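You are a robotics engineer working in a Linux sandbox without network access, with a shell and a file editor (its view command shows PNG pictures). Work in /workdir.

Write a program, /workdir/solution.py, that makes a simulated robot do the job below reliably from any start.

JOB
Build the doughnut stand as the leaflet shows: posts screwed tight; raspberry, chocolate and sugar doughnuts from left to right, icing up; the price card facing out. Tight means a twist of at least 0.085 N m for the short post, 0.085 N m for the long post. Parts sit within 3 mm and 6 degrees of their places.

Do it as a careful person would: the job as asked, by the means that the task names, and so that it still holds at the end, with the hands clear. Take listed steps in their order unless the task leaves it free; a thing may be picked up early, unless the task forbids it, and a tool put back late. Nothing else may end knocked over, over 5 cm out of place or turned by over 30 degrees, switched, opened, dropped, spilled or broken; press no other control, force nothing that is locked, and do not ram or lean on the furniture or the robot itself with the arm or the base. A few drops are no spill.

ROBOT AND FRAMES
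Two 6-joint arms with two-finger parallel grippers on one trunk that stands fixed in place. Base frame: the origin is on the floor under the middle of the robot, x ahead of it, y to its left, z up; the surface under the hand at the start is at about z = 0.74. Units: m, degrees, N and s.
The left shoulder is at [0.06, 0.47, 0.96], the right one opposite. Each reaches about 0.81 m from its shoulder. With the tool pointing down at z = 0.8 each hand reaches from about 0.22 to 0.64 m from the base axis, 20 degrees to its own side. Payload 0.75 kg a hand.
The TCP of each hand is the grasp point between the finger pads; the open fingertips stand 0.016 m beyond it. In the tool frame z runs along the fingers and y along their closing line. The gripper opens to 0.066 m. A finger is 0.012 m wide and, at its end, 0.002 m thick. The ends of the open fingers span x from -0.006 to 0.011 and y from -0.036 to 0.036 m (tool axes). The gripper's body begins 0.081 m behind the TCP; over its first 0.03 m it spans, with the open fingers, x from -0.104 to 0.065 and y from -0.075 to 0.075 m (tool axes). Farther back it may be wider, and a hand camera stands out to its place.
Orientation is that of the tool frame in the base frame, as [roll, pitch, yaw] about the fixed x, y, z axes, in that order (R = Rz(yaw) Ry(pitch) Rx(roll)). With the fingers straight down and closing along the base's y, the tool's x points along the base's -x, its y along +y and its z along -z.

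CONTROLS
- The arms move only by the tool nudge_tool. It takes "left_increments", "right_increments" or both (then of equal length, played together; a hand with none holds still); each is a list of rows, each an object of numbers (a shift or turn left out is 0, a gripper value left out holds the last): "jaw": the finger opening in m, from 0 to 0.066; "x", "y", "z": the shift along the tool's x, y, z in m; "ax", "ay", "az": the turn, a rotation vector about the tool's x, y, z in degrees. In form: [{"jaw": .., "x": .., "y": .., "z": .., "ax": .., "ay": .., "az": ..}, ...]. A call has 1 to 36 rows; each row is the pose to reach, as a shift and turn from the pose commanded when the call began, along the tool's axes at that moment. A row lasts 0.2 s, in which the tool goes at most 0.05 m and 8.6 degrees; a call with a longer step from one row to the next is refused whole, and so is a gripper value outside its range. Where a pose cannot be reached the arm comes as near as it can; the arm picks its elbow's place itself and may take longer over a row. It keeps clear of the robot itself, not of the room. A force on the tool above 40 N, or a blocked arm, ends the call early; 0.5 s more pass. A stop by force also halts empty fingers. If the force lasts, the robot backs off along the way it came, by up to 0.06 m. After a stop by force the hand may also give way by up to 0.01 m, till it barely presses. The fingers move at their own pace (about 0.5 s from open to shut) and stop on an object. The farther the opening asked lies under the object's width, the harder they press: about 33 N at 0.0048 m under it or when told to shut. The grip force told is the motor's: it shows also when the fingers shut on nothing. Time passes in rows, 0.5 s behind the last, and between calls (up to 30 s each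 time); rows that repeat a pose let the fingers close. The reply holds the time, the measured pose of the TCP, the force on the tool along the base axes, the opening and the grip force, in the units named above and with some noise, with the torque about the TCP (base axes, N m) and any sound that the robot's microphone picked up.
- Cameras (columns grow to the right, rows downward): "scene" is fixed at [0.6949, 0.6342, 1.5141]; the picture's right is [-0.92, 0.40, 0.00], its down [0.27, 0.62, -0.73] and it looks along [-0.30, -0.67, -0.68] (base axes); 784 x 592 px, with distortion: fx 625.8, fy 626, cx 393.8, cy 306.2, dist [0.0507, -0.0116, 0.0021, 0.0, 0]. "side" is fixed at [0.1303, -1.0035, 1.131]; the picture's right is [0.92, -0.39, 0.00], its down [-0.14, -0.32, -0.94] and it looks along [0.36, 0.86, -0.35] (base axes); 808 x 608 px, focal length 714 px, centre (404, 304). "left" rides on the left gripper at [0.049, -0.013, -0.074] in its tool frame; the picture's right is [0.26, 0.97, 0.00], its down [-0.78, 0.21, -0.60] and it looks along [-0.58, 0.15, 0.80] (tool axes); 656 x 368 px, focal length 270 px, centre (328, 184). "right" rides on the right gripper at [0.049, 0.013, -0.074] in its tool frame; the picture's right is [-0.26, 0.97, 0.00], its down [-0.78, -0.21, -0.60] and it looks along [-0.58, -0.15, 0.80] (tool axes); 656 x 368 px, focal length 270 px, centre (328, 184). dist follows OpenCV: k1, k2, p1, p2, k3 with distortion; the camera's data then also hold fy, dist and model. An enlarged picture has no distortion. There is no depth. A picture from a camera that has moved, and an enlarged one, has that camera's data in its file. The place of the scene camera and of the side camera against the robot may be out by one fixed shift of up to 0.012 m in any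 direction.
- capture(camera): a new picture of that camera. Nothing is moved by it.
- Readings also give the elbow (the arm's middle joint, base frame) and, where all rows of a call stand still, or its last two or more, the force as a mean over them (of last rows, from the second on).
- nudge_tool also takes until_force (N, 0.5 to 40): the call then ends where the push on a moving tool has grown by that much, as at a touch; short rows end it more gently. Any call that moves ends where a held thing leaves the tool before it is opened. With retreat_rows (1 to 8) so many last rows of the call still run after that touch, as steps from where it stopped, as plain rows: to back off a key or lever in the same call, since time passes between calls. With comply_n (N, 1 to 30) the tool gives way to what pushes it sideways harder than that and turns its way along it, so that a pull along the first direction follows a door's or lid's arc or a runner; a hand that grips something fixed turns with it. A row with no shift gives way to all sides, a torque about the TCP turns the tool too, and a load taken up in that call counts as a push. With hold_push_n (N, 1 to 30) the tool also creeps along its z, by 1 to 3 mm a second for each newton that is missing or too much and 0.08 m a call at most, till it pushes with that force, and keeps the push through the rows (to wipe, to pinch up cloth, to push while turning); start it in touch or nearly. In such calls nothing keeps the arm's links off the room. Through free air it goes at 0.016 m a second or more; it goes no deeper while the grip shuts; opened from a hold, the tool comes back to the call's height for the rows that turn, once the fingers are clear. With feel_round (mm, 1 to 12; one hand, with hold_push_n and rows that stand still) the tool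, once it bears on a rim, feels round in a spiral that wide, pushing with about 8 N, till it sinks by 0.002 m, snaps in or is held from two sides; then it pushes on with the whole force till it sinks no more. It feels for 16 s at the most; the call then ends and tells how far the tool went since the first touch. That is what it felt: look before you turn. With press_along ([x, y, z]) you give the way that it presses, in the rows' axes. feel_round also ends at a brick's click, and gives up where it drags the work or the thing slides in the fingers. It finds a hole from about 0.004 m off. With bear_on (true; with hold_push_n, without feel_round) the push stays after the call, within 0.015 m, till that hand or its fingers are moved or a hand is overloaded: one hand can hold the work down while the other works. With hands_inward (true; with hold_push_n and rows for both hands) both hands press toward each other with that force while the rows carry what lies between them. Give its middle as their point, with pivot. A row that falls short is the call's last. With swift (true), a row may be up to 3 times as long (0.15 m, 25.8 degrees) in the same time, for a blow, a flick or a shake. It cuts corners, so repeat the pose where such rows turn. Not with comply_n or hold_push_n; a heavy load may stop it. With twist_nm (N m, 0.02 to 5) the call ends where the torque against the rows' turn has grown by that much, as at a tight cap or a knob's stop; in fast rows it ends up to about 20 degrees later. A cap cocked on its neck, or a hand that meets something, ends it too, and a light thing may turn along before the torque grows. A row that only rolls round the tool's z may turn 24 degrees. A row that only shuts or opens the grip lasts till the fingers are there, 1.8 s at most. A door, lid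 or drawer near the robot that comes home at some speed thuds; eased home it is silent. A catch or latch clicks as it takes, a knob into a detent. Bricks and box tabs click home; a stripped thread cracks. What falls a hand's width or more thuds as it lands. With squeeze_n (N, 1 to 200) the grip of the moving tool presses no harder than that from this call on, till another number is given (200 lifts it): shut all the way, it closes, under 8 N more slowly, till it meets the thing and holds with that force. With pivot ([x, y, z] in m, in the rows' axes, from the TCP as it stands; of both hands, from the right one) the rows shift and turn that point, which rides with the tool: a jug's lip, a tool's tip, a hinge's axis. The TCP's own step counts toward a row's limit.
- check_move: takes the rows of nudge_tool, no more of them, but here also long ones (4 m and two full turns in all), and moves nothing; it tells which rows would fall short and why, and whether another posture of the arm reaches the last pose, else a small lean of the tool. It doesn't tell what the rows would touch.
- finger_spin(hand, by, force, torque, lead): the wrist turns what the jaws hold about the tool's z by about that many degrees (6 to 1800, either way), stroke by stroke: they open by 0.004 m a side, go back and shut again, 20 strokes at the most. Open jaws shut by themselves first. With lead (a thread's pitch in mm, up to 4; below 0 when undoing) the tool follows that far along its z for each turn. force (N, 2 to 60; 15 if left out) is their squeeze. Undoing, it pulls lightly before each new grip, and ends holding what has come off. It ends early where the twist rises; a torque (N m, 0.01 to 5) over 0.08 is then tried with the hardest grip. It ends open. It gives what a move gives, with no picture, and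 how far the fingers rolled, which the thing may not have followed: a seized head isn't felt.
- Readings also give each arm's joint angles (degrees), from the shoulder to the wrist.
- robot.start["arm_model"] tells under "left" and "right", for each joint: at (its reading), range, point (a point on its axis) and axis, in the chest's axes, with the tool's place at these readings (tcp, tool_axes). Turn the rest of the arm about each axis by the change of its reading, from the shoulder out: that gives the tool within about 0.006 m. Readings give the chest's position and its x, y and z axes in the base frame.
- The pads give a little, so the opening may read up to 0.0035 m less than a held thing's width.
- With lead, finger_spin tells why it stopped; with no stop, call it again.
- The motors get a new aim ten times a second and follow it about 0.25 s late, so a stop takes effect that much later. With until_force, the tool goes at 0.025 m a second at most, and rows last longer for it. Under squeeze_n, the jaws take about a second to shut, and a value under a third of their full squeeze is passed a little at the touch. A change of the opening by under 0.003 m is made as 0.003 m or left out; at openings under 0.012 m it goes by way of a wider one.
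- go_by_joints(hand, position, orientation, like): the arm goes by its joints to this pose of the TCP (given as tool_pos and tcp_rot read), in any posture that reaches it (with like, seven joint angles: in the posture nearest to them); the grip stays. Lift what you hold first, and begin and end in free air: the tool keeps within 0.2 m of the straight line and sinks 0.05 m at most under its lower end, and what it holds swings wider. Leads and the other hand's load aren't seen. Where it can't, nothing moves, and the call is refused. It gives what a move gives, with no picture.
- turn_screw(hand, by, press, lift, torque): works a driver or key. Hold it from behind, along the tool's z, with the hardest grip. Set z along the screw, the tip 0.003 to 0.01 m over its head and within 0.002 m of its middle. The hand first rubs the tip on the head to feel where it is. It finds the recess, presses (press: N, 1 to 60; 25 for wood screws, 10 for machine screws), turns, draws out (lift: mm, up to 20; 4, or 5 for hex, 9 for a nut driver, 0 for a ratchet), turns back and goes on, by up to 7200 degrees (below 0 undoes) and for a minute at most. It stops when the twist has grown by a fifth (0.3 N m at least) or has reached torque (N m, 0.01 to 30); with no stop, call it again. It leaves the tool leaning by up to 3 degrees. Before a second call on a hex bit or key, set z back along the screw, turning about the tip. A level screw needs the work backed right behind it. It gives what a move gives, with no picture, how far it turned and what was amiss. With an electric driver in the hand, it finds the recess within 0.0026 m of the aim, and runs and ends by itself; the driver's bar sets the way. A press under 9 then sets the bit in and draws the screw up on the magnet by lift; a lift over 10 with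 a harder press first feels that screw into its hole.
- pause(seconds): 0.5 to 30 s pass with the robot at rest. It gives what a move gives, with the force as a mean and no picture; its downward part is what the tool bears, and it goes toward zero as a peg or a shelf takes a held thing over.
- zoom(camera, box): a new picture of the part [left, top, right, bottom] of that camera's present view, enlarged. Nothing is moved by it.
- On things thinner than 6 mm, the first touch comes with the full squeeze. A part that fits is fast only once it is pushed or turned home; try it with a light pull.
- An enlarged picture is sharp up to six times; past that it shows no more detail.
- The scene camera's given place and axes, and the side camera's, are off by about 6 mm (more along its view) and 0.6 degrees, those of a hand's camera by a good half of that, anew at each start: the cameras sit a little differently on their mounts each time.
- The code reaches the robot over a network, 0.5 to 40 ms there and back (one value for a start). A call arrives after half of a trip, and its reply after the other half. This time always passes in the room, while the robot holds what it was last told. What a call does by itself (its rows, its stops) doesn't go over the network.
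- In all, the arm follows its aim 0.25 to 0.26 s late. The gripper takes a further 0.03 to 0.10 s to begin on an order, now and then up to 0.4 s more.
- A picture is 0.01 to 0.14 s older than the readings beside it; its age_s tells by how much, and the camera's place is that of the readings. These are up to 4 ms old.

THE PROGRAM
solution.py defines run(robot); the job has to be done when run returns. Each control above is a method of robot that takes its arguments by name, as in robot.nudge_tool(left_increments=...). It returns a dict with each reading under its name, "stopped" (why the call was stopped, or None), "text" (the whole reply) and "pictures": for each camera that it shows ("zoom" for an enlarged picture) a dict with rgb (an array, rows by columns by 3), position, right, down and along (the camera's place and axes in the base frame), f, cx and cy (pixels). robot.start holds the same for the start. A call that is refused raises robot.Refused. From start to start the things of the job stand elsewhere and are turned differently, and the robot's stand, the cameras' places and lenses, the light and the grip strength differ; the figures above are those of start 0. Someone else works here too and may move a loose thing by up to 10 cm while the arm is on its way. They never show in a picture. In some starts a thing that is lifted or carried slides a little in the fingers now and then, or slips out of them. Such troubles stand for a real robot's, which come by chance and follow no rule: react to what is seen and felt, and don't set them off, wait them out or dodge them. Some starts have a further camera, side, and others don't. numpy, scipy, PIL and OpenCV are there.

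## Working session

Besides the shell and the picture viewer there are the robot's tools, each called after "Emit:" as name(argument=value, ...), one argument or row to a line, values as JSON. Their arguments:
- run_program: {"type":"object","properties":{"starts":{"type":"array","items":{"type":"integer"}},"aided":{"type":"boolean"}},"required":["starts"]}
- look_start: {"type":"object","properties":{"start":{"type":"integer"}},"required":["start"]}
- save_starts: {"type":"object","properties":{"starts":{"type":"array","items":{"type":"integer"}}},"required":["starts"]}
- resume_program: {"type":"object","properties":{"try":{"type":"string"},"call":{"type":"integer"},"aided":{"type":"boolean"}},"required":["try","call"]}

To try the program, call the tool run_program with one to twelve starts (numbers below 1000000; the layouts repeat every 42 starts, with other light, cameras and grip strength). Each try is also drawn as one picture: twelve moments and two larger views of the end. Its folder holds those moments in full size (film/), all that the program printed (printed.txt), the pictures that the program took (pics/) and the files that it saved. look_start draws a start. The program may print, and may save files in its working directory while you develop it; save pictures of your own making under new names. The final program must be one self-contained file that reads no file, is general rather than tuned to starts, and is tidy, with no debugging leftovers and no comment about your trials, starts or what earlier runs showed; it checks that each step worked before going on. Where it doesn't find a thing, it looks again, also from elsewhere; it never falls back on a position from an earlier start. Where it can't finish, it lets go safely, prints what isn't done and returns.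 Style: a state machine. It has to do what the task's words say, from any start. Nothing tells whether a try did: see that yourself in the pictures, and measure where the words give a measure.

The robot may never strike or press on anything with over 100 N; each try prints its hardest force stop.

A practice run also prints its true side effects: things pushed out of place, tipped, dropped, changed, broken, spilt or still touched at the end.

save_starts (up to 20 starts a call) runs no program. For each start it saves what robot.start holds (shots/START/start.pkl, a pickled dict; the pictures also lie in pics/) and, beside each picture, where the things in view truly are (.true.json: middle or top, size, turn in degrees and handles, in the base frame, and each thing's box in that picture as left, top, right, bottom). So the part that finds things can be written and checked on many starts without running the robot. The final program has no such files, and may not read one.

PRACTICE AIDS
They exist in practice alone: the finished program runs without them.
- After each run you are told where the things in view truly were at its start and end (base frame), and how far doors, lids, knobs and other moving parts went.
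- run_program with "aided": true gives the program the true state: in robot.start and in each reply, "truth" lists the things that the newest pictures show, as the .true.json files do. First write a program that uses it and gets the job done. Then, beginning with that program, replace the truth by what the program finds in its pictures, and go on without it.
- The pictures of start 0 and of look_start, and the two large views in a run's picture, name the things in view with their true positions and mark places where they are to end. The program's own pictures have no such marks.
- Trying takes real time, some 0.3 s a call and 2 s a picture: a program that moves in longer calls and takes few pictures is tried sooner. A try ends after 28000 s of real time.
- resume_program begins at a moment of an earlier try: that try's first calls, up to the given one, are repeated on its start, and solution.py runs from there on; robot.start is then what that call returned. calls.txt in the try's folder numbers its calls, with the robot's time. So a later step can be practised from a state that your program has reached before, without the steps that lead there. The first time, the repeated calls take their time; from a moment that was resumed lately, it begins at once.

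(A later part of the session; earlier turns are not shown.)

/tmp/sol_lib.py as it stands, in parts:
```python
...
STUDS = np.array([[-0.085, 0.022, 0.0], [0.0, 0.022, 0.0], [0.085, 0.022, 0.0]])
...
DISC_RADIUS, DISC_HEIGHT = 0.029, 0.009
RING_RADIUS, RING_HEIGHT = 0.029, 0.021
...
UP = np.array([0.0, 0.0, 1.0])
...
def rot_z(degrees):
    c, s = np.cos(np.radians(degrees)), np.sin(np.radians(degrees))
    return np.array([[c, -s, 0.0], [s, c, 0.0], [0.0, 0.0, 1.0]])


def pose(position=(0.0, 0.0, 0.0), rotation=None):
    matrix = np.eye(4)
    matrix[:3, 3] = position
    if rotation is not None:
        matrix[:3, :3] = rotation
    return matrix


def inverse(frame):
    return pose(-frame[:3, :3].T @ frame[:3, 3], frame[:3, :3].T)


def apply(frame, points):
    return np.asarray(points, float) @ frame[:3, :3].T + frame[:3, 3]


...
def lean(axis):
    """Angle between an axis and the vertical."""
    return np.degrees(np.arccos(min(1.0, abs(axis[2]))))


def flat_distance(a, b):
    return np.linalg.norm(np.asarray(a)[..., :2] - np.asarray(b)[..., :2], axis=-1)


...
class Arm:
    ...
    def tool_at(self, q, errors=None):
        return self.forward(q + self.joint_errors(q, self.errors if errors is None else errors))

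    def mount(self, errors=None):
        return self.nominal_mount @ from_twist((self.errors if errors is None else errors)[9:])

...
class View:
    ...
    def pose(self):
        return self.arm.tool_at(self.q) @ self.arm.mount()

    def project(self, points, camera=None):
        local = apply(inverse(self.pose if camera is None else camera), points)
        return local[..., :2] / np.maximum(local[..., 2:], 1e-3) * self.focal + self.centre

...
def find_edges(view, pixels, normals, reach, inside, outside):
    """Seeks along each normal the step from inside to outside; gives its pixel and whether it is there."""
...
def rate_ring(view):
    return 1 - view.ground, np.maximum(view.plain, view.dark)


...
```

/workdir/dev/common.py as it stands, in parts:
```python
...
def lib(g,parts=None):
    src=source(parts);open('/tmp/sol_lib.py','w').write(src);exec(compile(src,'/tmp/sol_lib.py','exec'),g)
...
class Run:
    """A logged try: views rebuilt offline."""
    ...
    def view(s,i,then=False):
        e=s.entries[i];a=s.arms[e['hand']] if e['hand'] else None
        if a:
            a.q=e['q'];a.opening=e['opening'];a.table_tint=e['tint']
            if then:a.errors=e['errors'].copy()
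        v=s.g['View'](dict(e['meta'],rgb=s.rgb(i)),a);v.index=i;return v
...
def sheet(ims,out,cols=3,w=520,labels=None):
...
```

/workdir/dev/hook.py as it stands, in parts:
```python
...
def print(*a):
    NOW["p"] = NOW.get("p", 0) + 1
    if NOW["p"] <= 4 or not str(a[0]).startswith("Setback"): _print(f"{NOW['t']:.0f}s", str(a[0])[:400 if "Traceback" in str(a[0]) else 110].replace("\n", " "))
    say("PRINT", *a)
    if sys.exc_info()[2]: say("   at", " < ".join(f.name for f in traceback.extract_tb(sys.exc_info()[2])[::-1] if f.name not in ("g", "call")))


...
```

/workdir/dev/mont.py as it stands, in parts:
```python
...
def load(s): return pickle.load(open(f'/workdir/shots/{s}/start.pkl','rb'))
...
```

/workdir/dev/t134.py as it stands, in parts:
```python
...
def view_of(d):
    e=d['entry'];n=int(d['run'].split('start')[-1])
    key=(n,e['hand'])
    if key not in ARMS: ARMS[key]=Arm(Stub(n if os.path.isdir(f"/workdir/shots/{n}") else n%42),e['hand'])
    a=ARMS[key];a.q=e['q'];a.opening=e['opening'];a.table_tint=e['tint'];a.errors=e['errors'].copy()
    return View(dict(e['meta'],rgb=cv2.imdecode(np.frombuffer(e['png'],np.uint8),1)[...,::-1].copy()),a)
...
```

```bash
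cd /workdir/dev; cat > t141.py <<'EOF'
# collects oblique views of stacks
from common import *
lib(globals())
out=[]
for d in sorted(glob.glob('/workdir/runs/05[789]*')+glob.glob('/workdir/runs/06*')):
    r=Run(d,globals());T=None
    for k,e in enumerate(r.log):
        if e['kind']=='call' and e['truth']:T=e['truth']
        if e['kind']!='view' or T is None:continue
        if len(sys.argv)>1 and e['tag']!=sys.argv[1]:continue
        ns=[]
        for x in r.log[k+1:]:
            if x['kind']!='note':break
            if x['what']=='veins':ns.append(x)
        if not ns or ns[-1]['n']<8:continue
        base=ns[-1]['found'];a=r.arms[e['hand']];a.errors=e['errors'];cam=a.tool_at(e['q'])@a.mount()
        for stud in range(3):
            foot=apply(base,STUDS[stud]+DISC_HEIGHT*UP)
            rings=sorted((x for x in T if 'dough' in x['name'] and flat_distance(x['centre'],foot)<0.015 and x['centre'][2]<0.855),key=lambda x:x['centre'][2])
            if len(rings)<2 or rings[-1]['centre'][2]>0.789+0.021*(len(rings)-1):continue
            s=cam[:3,3]-foot-0.03*UP;dist=np.linalg.norm(s);el=90-lean(s/dist)
            loc=apply(inverse(cam),foot+0.03*UP)
            if not(15<el<56 and dist<0.33 and abs(loc[0])<1.0*loc[2] and abs(loc[1])<0.55*loc[2]):continue
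            refs=[x["centre"][:2] for x in T if ("disc" in x["name"] or "post" in x["name"]) and flat_distance(x["centre"],foot)<0.015]
            refs+=[apply(pose(np.r_[x["centre"][:2],0],rot_z(x["yaw"])),STUDS[stud])[:2] for x in T if "base" in x["name"]]
            out.append(dict(run=d,entry=e,note=ns[-1],stud=stud,el=el,dist=dist,true=[(np.array(x['centre'][:2])-np.mean(refs,0))*1e3 for x in rings],yaws=[x['yaw'] for x in rings]))
            print(d[-11:],e['index'],e['tag'],stud,len(rings),round(el),round(dist,2),ns[-1]['n'],end=' | ')
pickle.dump(out,open('/tmp/oblique.pkl','wb'));print(len(out))
EOF
python3 t141.py
```

```text
057_start61 108 retake_ring 0 3 21 0.17 60 | 057_start61 117 thread_ring 0 3 54 0.21 52 | 057_start61 128 retake_ring 0 3 52 0.19 76 | 057_start61 130 retake_ring 0 3 52 0.19 74 | 057_start61 148 thread_ring 0 3 38 0.26 24 | 057_start61 148 thread_ring 1 4 52 0.2 24 | 057_start61 157 thread_ring 0 3 36 0.26 27 | 057_start61 157 thread_ring 1 4 50 0.2 27 | 057_start61 166 thread_ring 0 3 39 0.26 22 | 057_start61 166 thread_ring 1 4 53 0.2 22 | 057_start61 173 insert_card 2 3 46 0.14 21 | 057_start61 175 insert_card 1 4 49 0.14 20 | 057_start61 175 insert_card 2 3 35 0.19 20 | 057_start61 177 check_card 0 3 33 0.27 93 | 057_start61 177 check_card 1 4 41 0.23 93 | 057_start61 177 check_card 2 3 44 0.21 93 | 057_start61 179 read_stack 2 3 44 0.23 67 | 057_start62 140 thread_ring 0 3 49 0.22 18 | 057_start62 145 thread_ring 0 3 48 0.22 17 | 057_start62 150 thread_ring 0 3 48 0.22 18 | 057_start62 152 retake_ring 0 3 38 0.2 56 | 057_start62 152 retake_ring 1 3 55 0.15 56 | 057_start62 157 thread_ring 0 3 49 0.22 14 | 057_start62 180 find_base 0 3 50 0.28 100 | 057_start62 181 read_stack 0 3 43 0.23 78 | 057_start62 182 read_stack 0 3 43 0.23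 81 | 057_start62 183 read_stack 0 3 43 0.23 78 | 057_start62 187 thread_ring 0 3 39 0.26 33 | 057_start62 187 thread_ring 1 4 53 0.2 33 | 057_start62 188 read_stack 0 3 43 0.23 76 | 057_start62 189 retake_ring 0 3 31 0.24 24 | 057_start62 189 retake_ring 1 4 45 0.18 24 | 057_start62 190 read_stack 0 3 43 0.23 68 | 057_start62 194 thread_ring 0 3 33 0.26 65 | 057_start62 194 thread_ring 1 4 46 0.2 65 | 057_start62 195 read_stack 0 3 43 0.23 60 | 057_start62 196 retake_ring 0 3 35 0.25 27 | 057_start62 196 retake_ring 1 4 50 0.19 27 | 057_start62 197 read_stack 0 3 43 0.23 63 | 057_start62 206 insert_card 0 3 48 0.14 16 | 057_start62 206 insert_card 1 4 34 0.19 16 | 057_start62 208 insert_card 1 4 49 0.16 21 | 057_start62 208 insert_card 2 3 36 0.2 21 | 057_start62 210 check_card 0 3 43 0.23 94 | 057_start62 210 check_card 1 4 43 0.23 94 | 057_start62 210 check_card 2 3 37 0.26 94 | 057_start62 211 read_stack 2 3 43 0.23 33 | 057_start62 213 read_stack 0 3 43 0.23 66 | 057_start65 138 thread_ring 0 3 35 0.26 28 | 057_start65 138 thread_ring 1 4 48 0.2 28 | 057_start65 139 read_stack 0 3 44 0.23 80 | 057_start65 140 retake_ring 0 3 29 0.23 29 | 057_start65 140 retake_ring 1 4 43 0.16 29 | 057_start65 141 read_stack 0 3 43 0.23 83 | 057_start65 149 thread_ring 0 3 34 0.27 24 | 057_start65 149 thread_ring 1 4 47 0.21 24 | 057_start65 150 read_stack 0 3 44 0.23 85 | 057_start65 151 retake_ring 0 3 32 0.24 40 | 057_start65 151 retake_ring 1 4 46 0.18 40 | 057_start65 152 read_stack 0 3 43 0.23 82 | 057_start65 160 thread_ring 0 3 34 0.27 20 | 057_start65 160 thread_ring 1 4 46 0.21 20 | 057_start65 161 read_stack 0 3 43 0.23 68 | 057_start65 167 insert_card 2 3 48 0.14 16 | 057_start65 169 insert_card 1 4 50 0.15 12 | 057_start65 169 insert_card 2 3 36 0.19 12 | 057_start65 171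 check_card 0 3 33 0.27 72 | 057_start65 171 check_card 1 4 40 0.23 72 | 057_start65 171 check_card 2 3 44 0.21 72 | 057_start65 172 read_stack 2 3 43 0.23 48 | 057_start65 174 read_stack 0 3 43 0.23 74 | 057_start66 125 thread_ring 0 3 35 0.28 21 | 057_start66 125 thread_ring 1 4 48 0.22 21 | 057_start66 126 read_stack 0 3 43 0.23 83 | 057_start66 134 thread_ring 0 3 38 0.27 34 | 057_start66 134 thread_ring 1 4 52 0.21 34 | 057_start66 135 read_stack 0 3 43 0.23 81 | 057_start66 143 thread_ring 0 3 39 0.27 34 | 057_start66 143 thread_ring 1 4 53 0.21 34 | 057_start66 144 read_stack 0 3 43 0.23 75 | 057_start66 150 insert_card 0 3 24 0.25 12 | 057_start66 150 insert_card 1 4 35 0.18 12 | 057_start66 150 insert_card 2 3 54 0.13 12 | 057_start66 152 insert_card 0 3 38 0.19 9 | 057_start66 154 check_card 0 3 33 0.27 59 | 057_start66 154 check_card 1 4 40 0.23 59 | 057_start66 154 check_card 2 3 43 0.21 59 | 057_start66 155 read_stack 2 3 43 0.23 45 | 057_start66 157 read_stack 0 3 43 0.23 71 | 057_start67 122 thread_ring 0 3 29 0.27 22 | 057_start67 122 thread_ring 1 4 40 0.2 22 | 057_start67 123 read_stack 0 3 44 0.23 78 | 057_start67 131 thread_ring 0 3 32 0.28 31 | 057_start67 131 thread_ring 1 4 44 0.21 31 | 057_start67 132 read_stack 0 3 43 0.23 89 | 057_start67 140 thread_ring 0 3 34 0.27 20 | 057_start67 140 thread_ring 1 4 48 0.21 20 | 057_start67 141 read_stack 0 3 44 0.23 82 | 057_start67 147 insert_card 0 3 23 0.25 16 | 057_start67 147 insert_card 1 4 34 0.18 16 | 057_start67 147 insert_card 2 3 53 0.12 16 | 057_start67 149 insert_card 0 3 36 0.18 13 | 057_start67 149 insert_card 1 4 55 0.13 13 | 057_start67 151 check_card 0 3 37 0.26 63 | 057_start67 151 check_card 1 4 42 0.23 63 | 057_start67 151 check_card 2 3 42 0.23 63 | 057_start67 152 read_stack 2 3 43 0.23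 29 | 057_start67 154 read_stack 0 3 43 0.23 73 | 057_start68 142 thread_ring 0 3 37 0.28 19 | 057_start68 142 thread_ring 1 4 50 0.22 19 | 057_start68 143 read_stack 0 3 43 0.23 80 | 057_start68 151 thread_ring 0 3 36 0.28 25 | 057_start68 151 thread_ring 1 4 49 0.22 25 | 057_start68 152 read_stack 0 3 43 0.23 72 | 057_start68 160 thread_ring 0 3 37 0.27 16 | 057_start68 160 thread_ring 1 4 50 0.21 16 | 057_start68 161 read_stack 0 3 43 0.23 62 | 057_start68 167 insert_card 0 3 48 0.15 14 | 057_start68 167 insert_card 1 4 34 0.19 14 | 057_start68 167 insert_card 2 3 24 0.26 14 | 057_start68 169 insert_card 1 4 51 0.15 22 | 057_start68 169 insert_card 2 3 37 0.2 22 | 057_start68 170 insert_card 0 3 49 0.14 18 | 057_start68 170 insert_card 1 4 34 0.19 18 | 057_start68 170 insert_card 2 3 24 0.26 18 | 057_start68 172 insert_card 1 4 51 0.15 20 | 057_start68 172 insert_card 2 3 37 0.2 20 | 057_start68 174 check_card 0 3 43 0.22 99 | 057_start68 174 check_card 1 4 43 0.23 99 | 057_start68 174 check_card 2 3 36 0.26 99 | 057_start68 175 read_stack 2 3 43 0.23 60 | 057_start68 177 read_stack 0 3 43 0.23 58 | 057_start69 168 thread_ring 0 3 49 0.21 16 | 057_start69 199 thread_ring 0 3 48 0.21 12 | 057_start69 219 thread_ring 0 3 51 0.21 32 | 057_start69 230 thread_ring 0 3 34 0.26 21 | 057_start69 230 thread_ring 1 4 47 0.2 21 | 057_start69 239 thread_ring 0 3 34 0.26 22 | 057_start69 239 thread_ring 1 4 47 0.2 22 | 057_start69 248 thread_ring 0 3 34 0.25 22 | 057_start69 248 thread_ring 1 4 48 0.19 22 | 057_start69 255 insert_card 2 3 46 0.13 15 | 057_start69 257 insert_card 1 4 49 0.14 15 | 057_start69 257 insert_card 2 3 35 0.19 15 | 057_start69 259 check_card 0 3 24 0.28 60 | 057_start69 259 check_card 1 4 31 0.23 60 | 057_start69 259 check_card 2 3 38 0.19 60 | 057_start69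 260 read_stack 2 3 43 0.23 63 | 057_start71 151 thread_ring 0 3 37 0.27 14 | 057_start71 151 thread_ring 1 4 51 0.21 14 | 057_start71 152 read_stack 0 3 44 0.23 71 | 057_start71 160 thread_ring 0 3 37 0.27 14 | 057_start71 160 thread_ring 1 4 51 0.21 14 | 057_start71 161 read_stack 0 3 43 0.23 65 | 057_start71 169 thread_ring 0 3 37 0.27 15 | 057_start71 169 thread_ring 1 4 51 0.21 15 | 057_start71 170 read_stack 0 3 43 0.23 55 | 057_start71 181 insert_card 1 4 48 0.15 23 | 057_start71 181 insert_card 2 3 34 0.2 23 | 057_start71 184 insert_card 1 4 45 0.16 17 | 057_start71 184 insert_card 2 3 32 0.21 17 | 057_start71 187 insert_card 1 4 43 0.16 19 | 057_start71 187 insert_card 2 3 31 0.21 19 | 057_start71 190 insert_card 1 4 43 0.16 23 | 057_start71 190 insert_card 2 3 30 0.21 23 | 057_start71 193 insert_card 1 4 44 0.16 21 | 057_start71 193 insert_card 2 3 31 0.21 21 | 057_start71 196 insert_card 1 4 44 0.16 18 | 057_start71 196 insert_card 2 3 31 0.21 18 | 057_start71 199 insert_card 1 4 44 0.16 20 | 057_start71 199 insert_card 2 3 31 0.21 20 | 057_start71 202 insert_card 1 4 44 0.16 17 | 057_start71 202 insert_card 2 3 31 0.21 17 | 057_start71 206 insert_card 1 4 44 0.16 19 | 057_start71 206 insert_card 2 3 31 0.21 19 | 057_start71 209 insert_card 1 4 44 0.16 18 | 057_start71 209 insert_card 2 3 31 0.21 18 | 057_start71 212 insert_card 1 4 44 0.16 23 | 057_start71 212 insert_card 2 3 31 0.21 23 | 057_start71 215 insert_card 1 4 44 0.16 19 | 057_start71 215 insert_card 2 3 31 0.21 19 | 057_start71 218 insert_card 1 4 44 0.16 20 | 057_start71 218 insert_card 2 3 31 0.21 20 | 057_start71 221 insert_card 1 4 44 0.16 24 | 057_start71 221 insert_card 2 3 31 0.21 24 | 057_start71 224 insert_card 1 4 43 0.16 18 | 057_start71 224 insert_card 2 3 30 0.21 18 | 057_start71 227 insert_card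 1 4 43 0.16 19 | 057_start71 227 insert_card 2 3 31 0.21 19 | 057_start71 230 insert_card 1 4 43 0.16 21 | 057_start71 230 insert_card 2 3 30 0.21 21 | 057_start71 233 insert_card 1 4 43 0.16 22 | 057_start71 233 insert_card 2 3 31 0.21 22 | 057_start71 236 insert_card 1 4 43 0.16 19 | 057_start71 236 insert_card 2 3 30 0.21 19 | 057_start71 239 insert_card 1 4 43 0.16 18 | 057_start71 239 insert_card 2 3 30 0.21 18 | 057_start71 242 insert_card 1 4 43 0.16 17 | 057_start71 242 insert_card 2 3 30 0.21 17 | 057_start71 245 insert_card 1 4 43 0.15 22 | 057_start71 245 insert_card 2 3 30 0.21 22 | 057_start71 248 insert_card 1 4 42 0.16 19 | 057_start71 248 insert_card 2 3 30 0.21 19 | 057_start71 251 insert_card 1 4 42 0.16 16 | 057_start71 251 insert_card 2 3 30 0.21 16 | 057_start71 255 insert_card 1 4 43 0.16 18 | 057_start71 255 insert_card 2 3 30 0.21 18 | 057_start71 258 insert_card 1 4 42 0.16 17 | 057_start71 258 insert_card 2 3 29 0.21 17 | 057_start71 261 insert_card 1 4 42 0.15 15 | 057_start71 261 insert_card 2 3 30 0.21 15 | 057_start71 264 insert_card 1 4 42 0.16 17 | 057_start71 264 insert_card 2 3 30 0.21 17 | 057_start71 267 insert_card 1 4 42 0.16 18 | 057_start71 267 insert_card 2 3 30 0.21 18 | 057_start71 270 insert_card 1 4 42 0.16 17 | 057_start71 270 insert_card 2 3 29 0.21 17 | 057_start71 273 insert_card 1 4 42 0.16 14 | 057_start71 273 insert_card 2 3 30 0.21 14 | 057_start71 276 insert_card 1 4 41 0.16 18 | 057_start71 276 insert_card 2 3 29 0.21 18 | 057_start71 279 insert_card 1 4 40 0.16 18 | 057_start71 279 insert_card 2 3 28 0.22 18 | 057_start71 282 insert_card 1 4 41 0.16 18 | 057_start71 282 insert_card 2 3 29 0.21 18 | 057_start71 285 insert_card 1 4 41 0.16 14 | 057_start71 285 insert_card 2 3 29 0.21 14 | 057_start71 288 insert_card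 1 4 40 0.16 18 | 057_start71 288 insert_card 2 3 28 0.21 18 | 057_start71 291 insert_card 1 4 40 0.15 15 | 057_start71 291 insert_card 2 3 28 0.21 15 | 057_start71 294 insert_card 1 4 40 0.16 13 | 057_start71 294 insert_card 2 3 28 0.21 13 | 057_start71 297 insert_card 1 4 39 0.16 17 | 057_start71 297 insert_card 2 3 28 0.22 17 | 057_start71 300 insert_card 1 4 39 0.16 15 | 057_start71 300 insert_card 2 3 27 0.22 15 | 057_start71 304 insert_card 1 4 39 0.16 18 | 057_start71 304 insert_card 2 3 27 0.22 18 | 057_start71 307 insert_card 1 4 38 0.15 21 | 057_start71 307 insert_card 2 3 27 0.21 21 | 057_start71 310 insert_card 1 4 39 0.15 16 | 057_start71 310 insert_card 2 3 27 0.21 16 | 057_start71 313 insert_card 1 4 39 0.15 18 | 057_start71 313 insert_card 2 3 27 0.21 18 | 057_start71 316 insert_card 1 4 38 0.15 19 | 057_start71 316 insert_card 2 3 27 0.21 19 | 057_start71 319 insert_card 1 4 38 0.15 20 | 057_start71 319 insert_card 2 3 27 0.21 20 | 057_start71 322 insert_card 1 4 39 0.15 10 | 057_start71 322 insert_card 2 3 27 0.21 10 | 057_start71 325 insert_card 1 4 38 0.15 20 | 057_start71 325 insert_card 2 3 26 0.21 20 | 057_start71 328 insert_card 1 4 38 0.15 20 | 057_start71 328 insert_card 2 3 27 0.21 20 | 057_start71 331 insert_card 1 4 38 0.15 21 | 057_start71 331 insert_card 2 3 26 0.21 21 | 057_start71 334 insert_card 1 4 38 0.15 12 | 057_start71 334 insert_card 2 3 26 0.21 12 | 057_start71 337 insert_card 1 4 38 0.15 13 | 057_start71 337 insert_card 2 3 26 0.21 13 | 057_start71 340 insert_card 1 4 38 0.15 9 | 057_start71 340 insert_card 2 3 26 0.21 9 | 057_start71 343 insert_card 1 4 36 0.15 16 | 057_start71 343 insert_card 2 3 25 0.21 16 | 057_start71 346 insert_card 1 4 37 0.15 12 | 057_start71 346 insert_card 2 3 26 0.21 12 | 057_start71 349 insert_card 1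 4 37 0.15 10 | 057_start71 349 insert_card 2 3 25 0.21 10 | 057_start71 353 insert_card 1 4 37 0.15 10 | 057_start71 353 insert_card 2 3 25 0.21 10 | 057_start71 356 insert_card 1 4 36 0.15 10 | 057_start71 356 insert_card 2 3 25 0.21 10 | 057_start71 359 insert_card 1 4 36 0.15 9 | 057_start71 359 insert_card 2 3 24 0.21 9 | 057_start71 362 insert_card 1 4 35 0.15 14 | 057_start71 362 insert_card 2 3 24 0.21 14 | 057_start71 365 insert_card 1 4 35 0.15 10 | 057_start71 365 insert_card 2 3 24 0.21 10 | 057_start71 368 insert_card 1 4 36 0.15 13 | 057_start71 368 insert_card 2 3 24 0.21 13 | 057_start71 370 insert_card 0 3 41 0.18 38 | 057_start71 370 insert_card 1 4 31 0.23 38 | 057_start71 370 insert_card 2 3 24 0.29 38 | 057_start71 372 insert_card 1 4 34 0.15 11 | 057_start71 372 insert_card 2 3 24 0.21 11 | 057_start71 375 insert_card 1 4 35 0.15 8 | 057_start71 375 insert_card 2 3 24 0.21 8 | 057_start71 376 insert_card 0 3 30 0.14 8 | 057_start71 376 insert_card 1 4 20 0.21 8 | 057_start71 378 insert_card 1 4 34 0.15 12 | 057_start71 378 insert_card 2 3 24 0.21 12 | 057_start71 379 insert_card 0 3 31 0.14 8 | 057_start71 379 insert_card 1 4 20 0.21 8 | 057_start71 381 insert_card 1 4 33 0.15 11 | 057_start71 381 insert_card 2 3 23 0.21 11 | 057_start71 383 insert_card 0 3 44 0.16 10 | 057_start71 383 insert_card 1 4 31 0.22 10 | 057_start71 383 insert_card 2 3 23 0.29 10 | 057_start71 385 insert_card 1 4 34 0.15 8 | 057_start71 385 insert_card 2 3 23 0.21 8 | 057_start71 387 insert_card 0 3 43 0.16 9 | 057_start71 387 insert_card 1 4 31 0.22 9 | 057_start71 387 insert_card 2 3 23 0.29 9 | 057_start71 389 insert_card 1 4 33 0.15 8 | 057_start71 389 insert_card 2 3 23 0.21 8 | 057_start71 391 insert_card 0 3 44 0.16 8 | 057_start71 391 insert_card 1 4 31 0.22 8 | 057_start71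 391 insert_card 2 3 23 0.29 8 | 057_start71 393 insert_card 1 4 33 0.15 8 | 057_start71 393 insert_card 2 3 22 0.21 8 | 057_start71 394 insert_card 0 3 28 0.14 8 | 057_start71 394 insert_card 1 4 19 0.21 8 | 057_start71 396 insert_card 1 4 32 0.15 8 | 057_start71 396 insert_card 2 3 22 0.22 8 | 057_start71 397 insert_card 0 3 28 0.14 8 | 057_start71 397 insert_card 1 4 19 0.21 8 | 057_start71 399 insert_card 1 4 33 0.15 8 | 057_start71 399 insert_card 2 3 23 0.21 8 | 057_start71 400 insert_card 0 3 29 0.14 8 | 057_start71 400 insert_card 1 4 19 0.2 8 | 057_start71 403 insert_card 1 4 38 0.2 41 | 057_start71 403 insert_card 2 3 29 0.26 41 | 057_start71 406 insert_card 0 3 43 0.16 10 | 057_start71 406 insert_card 1 4 30 0.22 10 | 057_start71 406 insert_card 2 3 22 0.29 10 | 057_start71 409 insert_card 0 3 45 0.17 40 | 057_start71 409 insert_card 1 4 37 0.2 40 | 057_start71 409 insert_card 2 3 28 0.26 40 | 057_start71 414 insert_card 1 4 38 0.2 38 | 057_start71 414 insert_card 2 3 29 0.25 38 | 057_start71 415 insert_card 0 3 29 0.14 9 | 057_start71 415 insert_card 1 4 19 0.2 9 | 057_start71 418 insert_card 1 4 37 0.2 41 | 057_start71 418 insert_card 2 3 28 0.25 41 | 057_start71 419 insert_card 0 3 28 0.14 11 | 057_start71 419 insert_card 1 4 18 0.2 11 | 057_start71 422 insert_card 1 4 37 0.2 39 | 057_start71 422 insert_card 2 3 28 0.25 39 | 057_start71 423 insert_card 0 3 28 0.14 13 | 057_start71 423 insert_card 1 4 19 0.2 13 | 057_start71 426 insert_card 1 4 36 0.2 41 | 057_start71 426 insert_card 2 3 28 0.26 41 | 057_start71 428 insert_card 0 3 42 0.16 9 | 057_start71 428 insert_card 1 4 29 0.22 9 | 057_start71 428 insert_card 2 3 22 0.29 9 | 057_start71 431 insert_card 1 4 36 0.2 43 | 057_start71 431 insert_card 2 3 27 0.26 43 | 057_start71 433 insert_card 0 3 37 0.17 39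 | 057_start71 433 insert_card 1 4 28 0.22 39 | 057_start71 433 insert_card 2 3 21 0.29 39 | 057_start71 436 insert_card 1 4 37 0.2 40 | 057_start71 436 insert_card 2 3 28 0.25 40 | 057_start71 437 insert_card 0 3 28 0.14 11 | 057_start71 437 insert_card 1 4 18 0.2 11 | 057_start71 440 insert_card 1 4 37 0.2 32 | 057_start71 440 insert_card 2 3 28 0.25 32 | 057_start71 442 insert_card 0 3 37 0.17 41 | 057_start71 442 insert_card 1 4 27 0.22 41 | 057_start71 442 insert_card 2 3 21 0.29 41 | 057_start71 445 insert_card 1 4 36 0.2 38 | 057_start71 445 insert_card 2 3 27 0.26 38 | 057_start71 446 insert_card 0 3 27 0.13 10 | 057_start71 446 insert_card 1 4 18 0.2 10 | 057_start71 449 insert_card 1 4 36 0.19 34 | 057_start71 449 insert_card 2 3 27 0.25 34 | 057_start71 450 insert_card 0 3 26 0.13 8 | 057_start71 450 insert_card 1 4 17 0.2 8 | 057_start71 453 insert_card 1 4 35 0.2 37 | 057_start71 453 insert_card 2 3 26 0.26 37 | 057_start71 454 insert_card 0 3 24 0.14 8 | 057_start71 454 insert_card 1 4 16 0.2 8 | 057_start71 463 insert_card 1 4 35 0.2 34 | 057_start71 463 insert_card 2 3 26 0.26 34 | 057_start71 464 insert_card 0 3 24 0.14 11 | 057_start71 464 insert_card 1 4 16 0.2 11 | 057_start71 467 insert_card 1 4 35 0.2 34 | 057_start71 467 insert_card 2 3 26 0.26 34 | 057_start71 468 insert_card 0 3 23 0.14 10 | 057_start71 468 insert_card 1 4 15 0.2 10 | 057_start71 471 insert_card 1 4 34 0.2 37 | 057_start71 471 insert_card 2 3 26 0.26 37 | 057_start71 472 insert_card 0 3 23 0.13 12 | 057_start71 472 insert_card 1 4 15 0.2 12 | 058_start71 125 find_base 0 2 33 0.32 118 | 058_start71 175 thread_ring 0 3 29 0.27 61 | 058_start71 175 thread_ring 1 4 40 0.21 61 | 058_start71 177 retake_ring 1 4 16 0.19 75 | 058_start71 179 retake_ring 1 4 16 0.19 64 | 058_start71 188 thread_ring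 0 3 37 0.27 15 | 058_start71 188 thread_ring 1 4 51 0.21 15 | 058_start71 189 read_stack 0 3 43 0.23 71 | 058_start71 197 thread_ring 0 3 37 0.27 22 | 058_start71 197 thread_ring 1 4 51 0.21 22 | 058_start71 198 read_stack 0 3 43 0.23 60 | 058_start71 204 insert_card 0 3 45 0.14 14 | 058_start71 204 insert_card 1 4 31 0.19 14 | 058_start71 206 insert_card 1 4 48 0.15 23 | 058_start71 206 insert_card 2 3 35 0.19 23 | 058_start71 208 check_card 0 3 41 0.24 96 | 058_start71 208 check_card 1 4 42 0.23 96 | 058_start71 208 check_card 2 3 38 0.26 96 | 058_start71 209 read_stack 2 3 43 0.23 30 | 058_start71 211 read_stack 0 3 44 0.23 59 | 058_start73 152 thread_ring 0 3 55 0.21 23 | 058_start73 154 retake_ring 0 3 21 0.15 26 | 058_start73 159 thread_ring 0 3 56 0.21 20 | 058_start73 164 thread_ring 0 3 56 0.21 20 | 058_start73 172 retake_ring 0 3 50 0.2 35 | 058_start73 177 thread_ring 0 3 38 0.25 25 | 058_start73 177 thread_ring 1 4 53 0.2 25 | 058_start73 178 read_stack 0 3 43 0.23 93 | 058_start73 182 thread_ring 0 3 37 0.26 23 | 058_start73 182 thread_ring 1 4 52 0.2 23 | 058_start73 183 read_stack 0 3 44 0.24 86 | 058_start73 191 thread_ring 0 3 41 0.26 56 | 058_start73 192 read_stack 0 3 43 0.23 75 | 058_start73 198 insert_card 0 3 47 0.14 14 | 058_start73 198 insert_card 1 4 33 0.19 14 | 058_start73 200 insert_card 1 4 49 0.15 19 | 058_start73 200 insert_card 2 3 35 0.2 19 | 058_start73 202 check_card 0 3 43 0.23 82 | 058_start73 202 check_card 1 4 43 0.23 82 | 058_start73 202 check_card 2 3 37 0.26 82 | 058_start73 203 read_stack 2 3 44 0.23 24 | 058_start73 205 read_stack 0 3 44 0.23 63 | 058_start84 135 find_base 0 2 53 0.28 114 | 058_start84 150 retake_ring 0 3 23 0.15 10 | 058_start84 155 thread_ring 0 3 56 0.22 11 | 058_start84 172 thread_ring 0 3 39 0.26 25 | 058_start84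 172 thread_ring 1 4 54 0.2 25 | 058_start84 173 read_stack 0 3 44 0.23 92 | 058_start84 177 thread_ring 0 3 40 0.26 27 | 058_start84 177 thread_ring 1 4 55 0.2 27 | 058_start84 178 read_stack 0 3 44 0.24 86 | 058_start84 182 thread_ring 0 3 39 0.25 34 | 058_start84 182 thread_ring 1 4 55 0.2 34 | 058_start84 183 read_stack 0 3 43 0.23 75 | 058_start84 189 insert_card 0 3 46 0.14 15 | 058_start84 189 insert_card 1 4 32 0.19 15 | 058_start84 191 insert_card 1 4 49 0.15 22 | 058_start84 191 insert_card 2 3 35 0.19 22 | 058_start84 192 insert_card 0 3 45 0.13 11 | 058_start84 192 insert_card 1 4 31 0.19 11 | 058_start84 194 insert_card 1 4 48 0.15 17 | 058_start84 194 insert_card 2 3 34 0.2 17 | 058_start84 195 insert_card 0 3 45 0.14 11 | 058_start84 195 insert_card 1 4 31 0.19 11 | 058_start84 197 insert_card 1 4 48 0.15 18 | 058_start84 197 insert_card 2 3 34 0.2 18 | 058_start84 198 insert_card 0 3 45 0.14 10 | 058_start84 198 insert_card 1 4 31 0.19 10 | 058_start84 200 insert_card 1 4 47 0.15 20 | 058_start84 200 insert_card 2 3 34 0.2 20 | 058_start84 202 check_card 0 3 43 0.23 95 | 058_start84 202 check_card 1 4 43 0.23 95 | 058_start84 202 check_card 2 3 37 0.26 95 | 058_start84 203 read_stack 2 3 43 0.23 35 | 058_start84 205 read_stack 0 3 43 0.23 70 | 058_start86 169 thread_ring 0 3 54 0.22 38 | 058_start86 171 retake_ring 0 3 25 0.17 43 | 058_start86 173 retake_ring 0 3 25 0.16 40 | 058_start86 182 thread_ring 0 3 54 0.22 38 | 058_start86 191 thread_ring 0 3 56 0.22 35 | 058_start86 193 retake_ring 0 3 53 0.19 65 | 058_start86 213 thread_ring 0 3 36 0.27 27 | 058_start86 213 thread_ring 1 4 49 0.21 27 | 058_start86 219 find_base 1 4 54 0.25 30 | 058_start86 220 find_base 1 4 54 0.25 30 | 058_start86 221 find_base 1 4 54 0.25 32 | 058_start89 194 thread_ring 0 3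 48 0.23 39 | 058_start89 196 retake_ring 0 3 26 0.17 14 | 058_start89 201 thread_ring 0 3 50 0.22 9 | 058_start89 206 thread_ring 0 3 49 0.22 24 | 058_start89 211 thread_ring 0 3 49 0.22 26 | 058_start89 216 thread_ring 0 3 41 0.27 26 | 058_start89 216 thread_ring 1 4 56 0.21 26 | 058_start89 217 read_stack 0 3 43 0.23 71 | 058_start89 221 thread_ring 0 3 38 0.27 23 | 058_start89 221 thread_ring 1 4 53 0.21 23 | 058_start89 222 read_stack 0 3 43 0.23 70 | 058_start89 230 thread_ring 0 3 40 0.26 31 | 058_start89 230 thread_ring 1 4 55 0.2 31 | 058_start89 231 read_stack 0 3 43 0.23 68 | 058_start89 232 retake_ring 0 3 36 0.25 25 | 058_start89 232 retake_ring 1 4 51 0.19 25 | 058_start89 233 read_stack 0 3 44 0.23 65 | 058_start89 234 retake_ring 0 3 36 0.25 23 | 058_start89 234 retake_ring 1 4 51 0.19 23 | 058_start89 235 read_stack 0 3 44 0.24 66 | 058_start89 242 insert_card 0 3 50 0.18 22 | 058_start89 242 insert_card 1 4 42 0.2 22 | 058_start89 242 insert_card 2 3 32 0.25 22 | 058_start89 245 insert_card 0 3 53 0.18 18 | 058_start89 245 insert_card 1 4 48 0.2 18 | 058_start89 245 insert_card 2 3 38 0.24 18 | 058_start89 247 check_card 0 3 43 0.23 38 | 058_start89 247 check_card 1 4 42 0.23 38 | 058_start89 247 check_card 2 3 37 0.26 38 | 058_start89 248 read_stack 2 3 43 0.23 13 | 058_start89 250 read_stack 0 3 43 0.23 37 | 058_start92 145 retake_ring 0 3 41 0.17 54 | 058_start92 183 thread_ring 0 3 36 0.27 16 | 058_start92 183 thread_ring 1 4 50 0.21 16 | 058_start92 184 read_stack 0 3 43 0.23 85 | 058_start92 192 thread_ring 0 3 35 0.26 22 | 058_start92 192 thread_ring 1 4 48 0.2 22 | 058_start92 193 read_stack 0 3 43 0.24 83 | 058_start92 201 thread_ring 0 3 38 0.26 17 | 058_start92 201 thread_ring 1 4 52 0.2 17 | 058_start92 202 read_stack 0 3 43 0.23 79 | 058_start92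 208 insert_card 0 3 47 0.14 14 | 058_start92 208 insert_card 1 4 33 0.19 14 | 058_start92 210 insert_card 1 4 51 0.15 18 | 058_start92 210 insert_card 2 3 37 0.2 18 | 058_start92 212 check_card 0 3 40 0.2 75 | 058_start92 212 check_card 1 4 35 0.23 75 | 058_start92 212 check_card 2 3 28 0.28 75 | 058_start92 213 read_stack 2 3 43 0.24 66 | 058_start92 215 read_stack 0 3 43 0.23 65 | 058_start95 159 retake_ring 0 3 25 0.17 40 | 058_start95 197 thread_ring 0 3 36 0.27 26 | 058_start95 197 thread_ring 1 4 50 0.21 26 | 058_start95 198 read_stack 0 3 43 0.23 80 | 058_start95 206 thread_ring 0 3 37 0.27 27 | 058_start95 206 thread_ring 1 4 50 0.21 27 | 058_start95 207 read_stack 0 3 43 0.23 77 | 058_start95 215 thread_ring 0 3 37 0.27 15 | 058_start95 215 thread_ring 1 4 51 0.21 15 | 058_start95 216 read_stack 0 3 43 0.23 70 | 058_start95 222 insert_card 0 3 48 0.14 12 | 058_start95 222 insert_card 1 4 34 0.19 12 | 058_start95 222 insert_card 2 3 24 0.26 12 | 058_start95 224 insert_card 1 4 50 0.15 17 | 058_start95 224 insert_card 2 3 36 0.2 17 | 058_start95 226 check_card 0 3 44 0.22 83 | 058_start95 226 check_card 1 4 43 0.23 83 | 058_start95 226 check_card 2 3 36 0.26 83 | 058_start95 227 read_stack 2 3 43 0.23 61 | 058_start95 229 read_stack 0 3 42 0.23 66 | 058_start96 242 retake_ring 0 3 19 0.17 36 | 058_start96 272 thread_ring 0 3 32 0.27 30 | 058_start96 272 thread_ring 1 4 44 0.21 30 | 058_start96 273 read_stack 0 3 43 0.23 79 | 058_start96 281 thread_ring 0 3 33 0.27 27 | 058_start96 281 thread_ring 1 4 45 0.21 27 | 058_start96 282 read_stack 0 3 43 0.23 78 | 058_start96 290 thread_ring 0 3 32 0.27 24 | 058_start96 290 thread_ring 1 4 45 0.21 24 | 058_start96 297 insert_card 2 3 47 0.14 23 | 058_start96 299 insert_card 1 4 50 0.15 20 | 058_start96 299 insert_card 2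 3 35 0.19 20 | 058_start96 301 check_card 0 3 33 0.27 94 | 058_start96 301 check_card 1 4 40 0.23 94 | 058_start96 301 check_card 2 3 42 0.22 94 | 058_start96 302 read_stack 2 3 43 0.23 46 | 058_start96 304 read_stack 0 3 43 0.24 69 | 557
```

```bash
cd /workdir/dev; sed -i '/print(d\[-11:\],e/d' t141.py; python3 t141.py check_card; cat > t142.py <<'EOF'
from t134 import *
O=pickle.load(open('/tmp/oblique.pkl','rb'))
def flank(view,middle,side,dots):
    sight=middle-view.pose[:3,3];across=side*np.cross(sight,UP)/np.hypot(*sight[:2])
    along=np.cross(across,sight)/np.linalg.norm(sight)
    points=middle+RING_RADIUS*across+np.linspace(-0.004,0.004,9)[:,None]*along
    pixels=view.project(points);normals=view.project(points+0.001*across)-pixels;scale=np.linalg.norm(normals[4])
    hits,good=find_edges(view,pixels,normals/scale,6*scale,*rate_ring(view))
    dots+=list(hits[good])
    return np.median(np.sum((hits-pixels)*normals,1)[good])/scale**2 if good.sum()>4 else np.nan
ims=[];lab=[];R={}
for d in O:
    v=view_of(d);base=d['note']['found'];dots=[];line=f"{d['run'][-2:]} s{d['stud']} el{d['el']:.0f}"
    for k,t in enumerate(d['true']):
        m=apply(base,STUDS[d['stud']]+(DISC_HEIGHT+RING_HEIGHT*(k+0.5))*UP)
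        s=m-v.pose[:3,3];ac=np.cross(s,UP)/np.hypot(*s[:2])
        a,b=flank(v,m,1,dots),flank(v,m,-1,dots)
        R.setdefault((d['stud'],k),[]).append(((a-b)/2-t@ac[:2],(a+b)/2))
    m=v.project(apply(base,STUDS[d['stud']]+0.045*UP)[None])[0].astype(int);W=70;Z=3
    im=cv2.resize(np.pad(v.rgb,((W,W),(W,W),(0,0)))[m[1]:m[1]+2*W,m[0]:m[0]+2*W],None,fx=Z,fy=Z,interpolation=cv2.INTER_CUBIC)
    for h in dots:cv2.circle(im,tuple(((h-m+W+0.5)*Z).astype(int)),1,(0,255,0),-1)
    ims.append(im);lab.append(line)
for k,x in sorted(R.items()):
    x=np.array(x);print(k,'err',np.round(x[:,0],1),'\n      rad',np.round(x[:,1],1))
sheet(ims[-15:],'a.png',5,320,lab[-15:])
EOF
python3 t142.py
```

```text
42
(0, 0) err [ 0.   nan -0.3 -0.5  1.1  nan  nan  nan  nan  nan  nan  nan  nan  nan] 
      rad [-0.7  nan -1.1 -0.8 -0.5  nan  nan  nan  nan  nan  nan  nan  nan  nan]
(0, 1) err [ 0.4  nan -1.   0.   0.9  nan  nan  nan  nan  nan  nan  nan  nan  nan] 
      rad [-1.6  nan -0.7 -1.8 -0.8  nan  nan  nan  nan  nan  nan  nan  nan  nan]
(0, 2) err [-0.7  nan  0.6 -0.7 -0.2  nan  nan  nan  nan  nan  nan  nan  nan  nan] 
      rad [-1.5  nan -0.1  0.1 -0.4  nan  nan  nan  nan  nan  nan  nan  nan  nan]
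(1, 0) err [ 1.4  0.9 -1.7  nan -0.3  1.6 -1.5 -0.5 -1.2  0.8 -1.3  1.9  1.6 -1. ] 
      rad [ 0.2 -1.1 -0.4  nan -0.   0.5 -0.3 -0.3 -0.4 -0.5  0.3 -0.1  0.3  0.3]
(1, 1) err [-0.1  0.  -0.5  nan  nan  0.2  nan  0.3  1.6  0.   0.4  0.1 -0.8  0.1] 
      rad [-0.2 -0.  -0.7  nan  nan -0.4  nan  0.5  0.  -0.9 -0.9 -1.  -0.9  0.6]
(1, 2) err [ 0.8  2.  -1.4  nan  nan  0.1  nan -1.1 -0.1 -0.2  0.3 -0.6  0.4 -0.8] 
      rad [ 0.7  0.4  0.4  nan  nan -1.2  nan -0.  -1.  -0.5  0.1 -0.8  0.2 -1.2]
(1, 3) err [-0.3 -1.   0.1  nan  nan -0.5  nan  0.5 -0.8 -0.7 -1.9  2.7  nan -0.6] 
      rad [ 0.  -0.1 -0.4  nan  nan -0.4  nan -0.2  0.6 -0.2  0.3  0.3  nan -0.4]
(2, 0) err [ nan  nan  nan  nan  nan  nan  nan  nan  nan  nan  nan -1.3  nan  nan] 
      rad [ nan  nan  nan  nan  nan  nan  nan  nan  nan  nan  nan -0.4  nan  nan]
(2, 1) err [ nan  nan  nan  nan  nan  nan  nan  nan  nan  nan  nan -0.1  nan  nan] 
      rad [ nan  nan  nan  nan  nan  nan  nan  nan  nan  nan  nan -1.2  nan  nan]
(2, 2) err [nan nan nan nan nan nan nan nan nan nan nan nan nan nan] 
      rad [nan nan nan nan nan nan nan nan nan nan nan nan nan nan]
```

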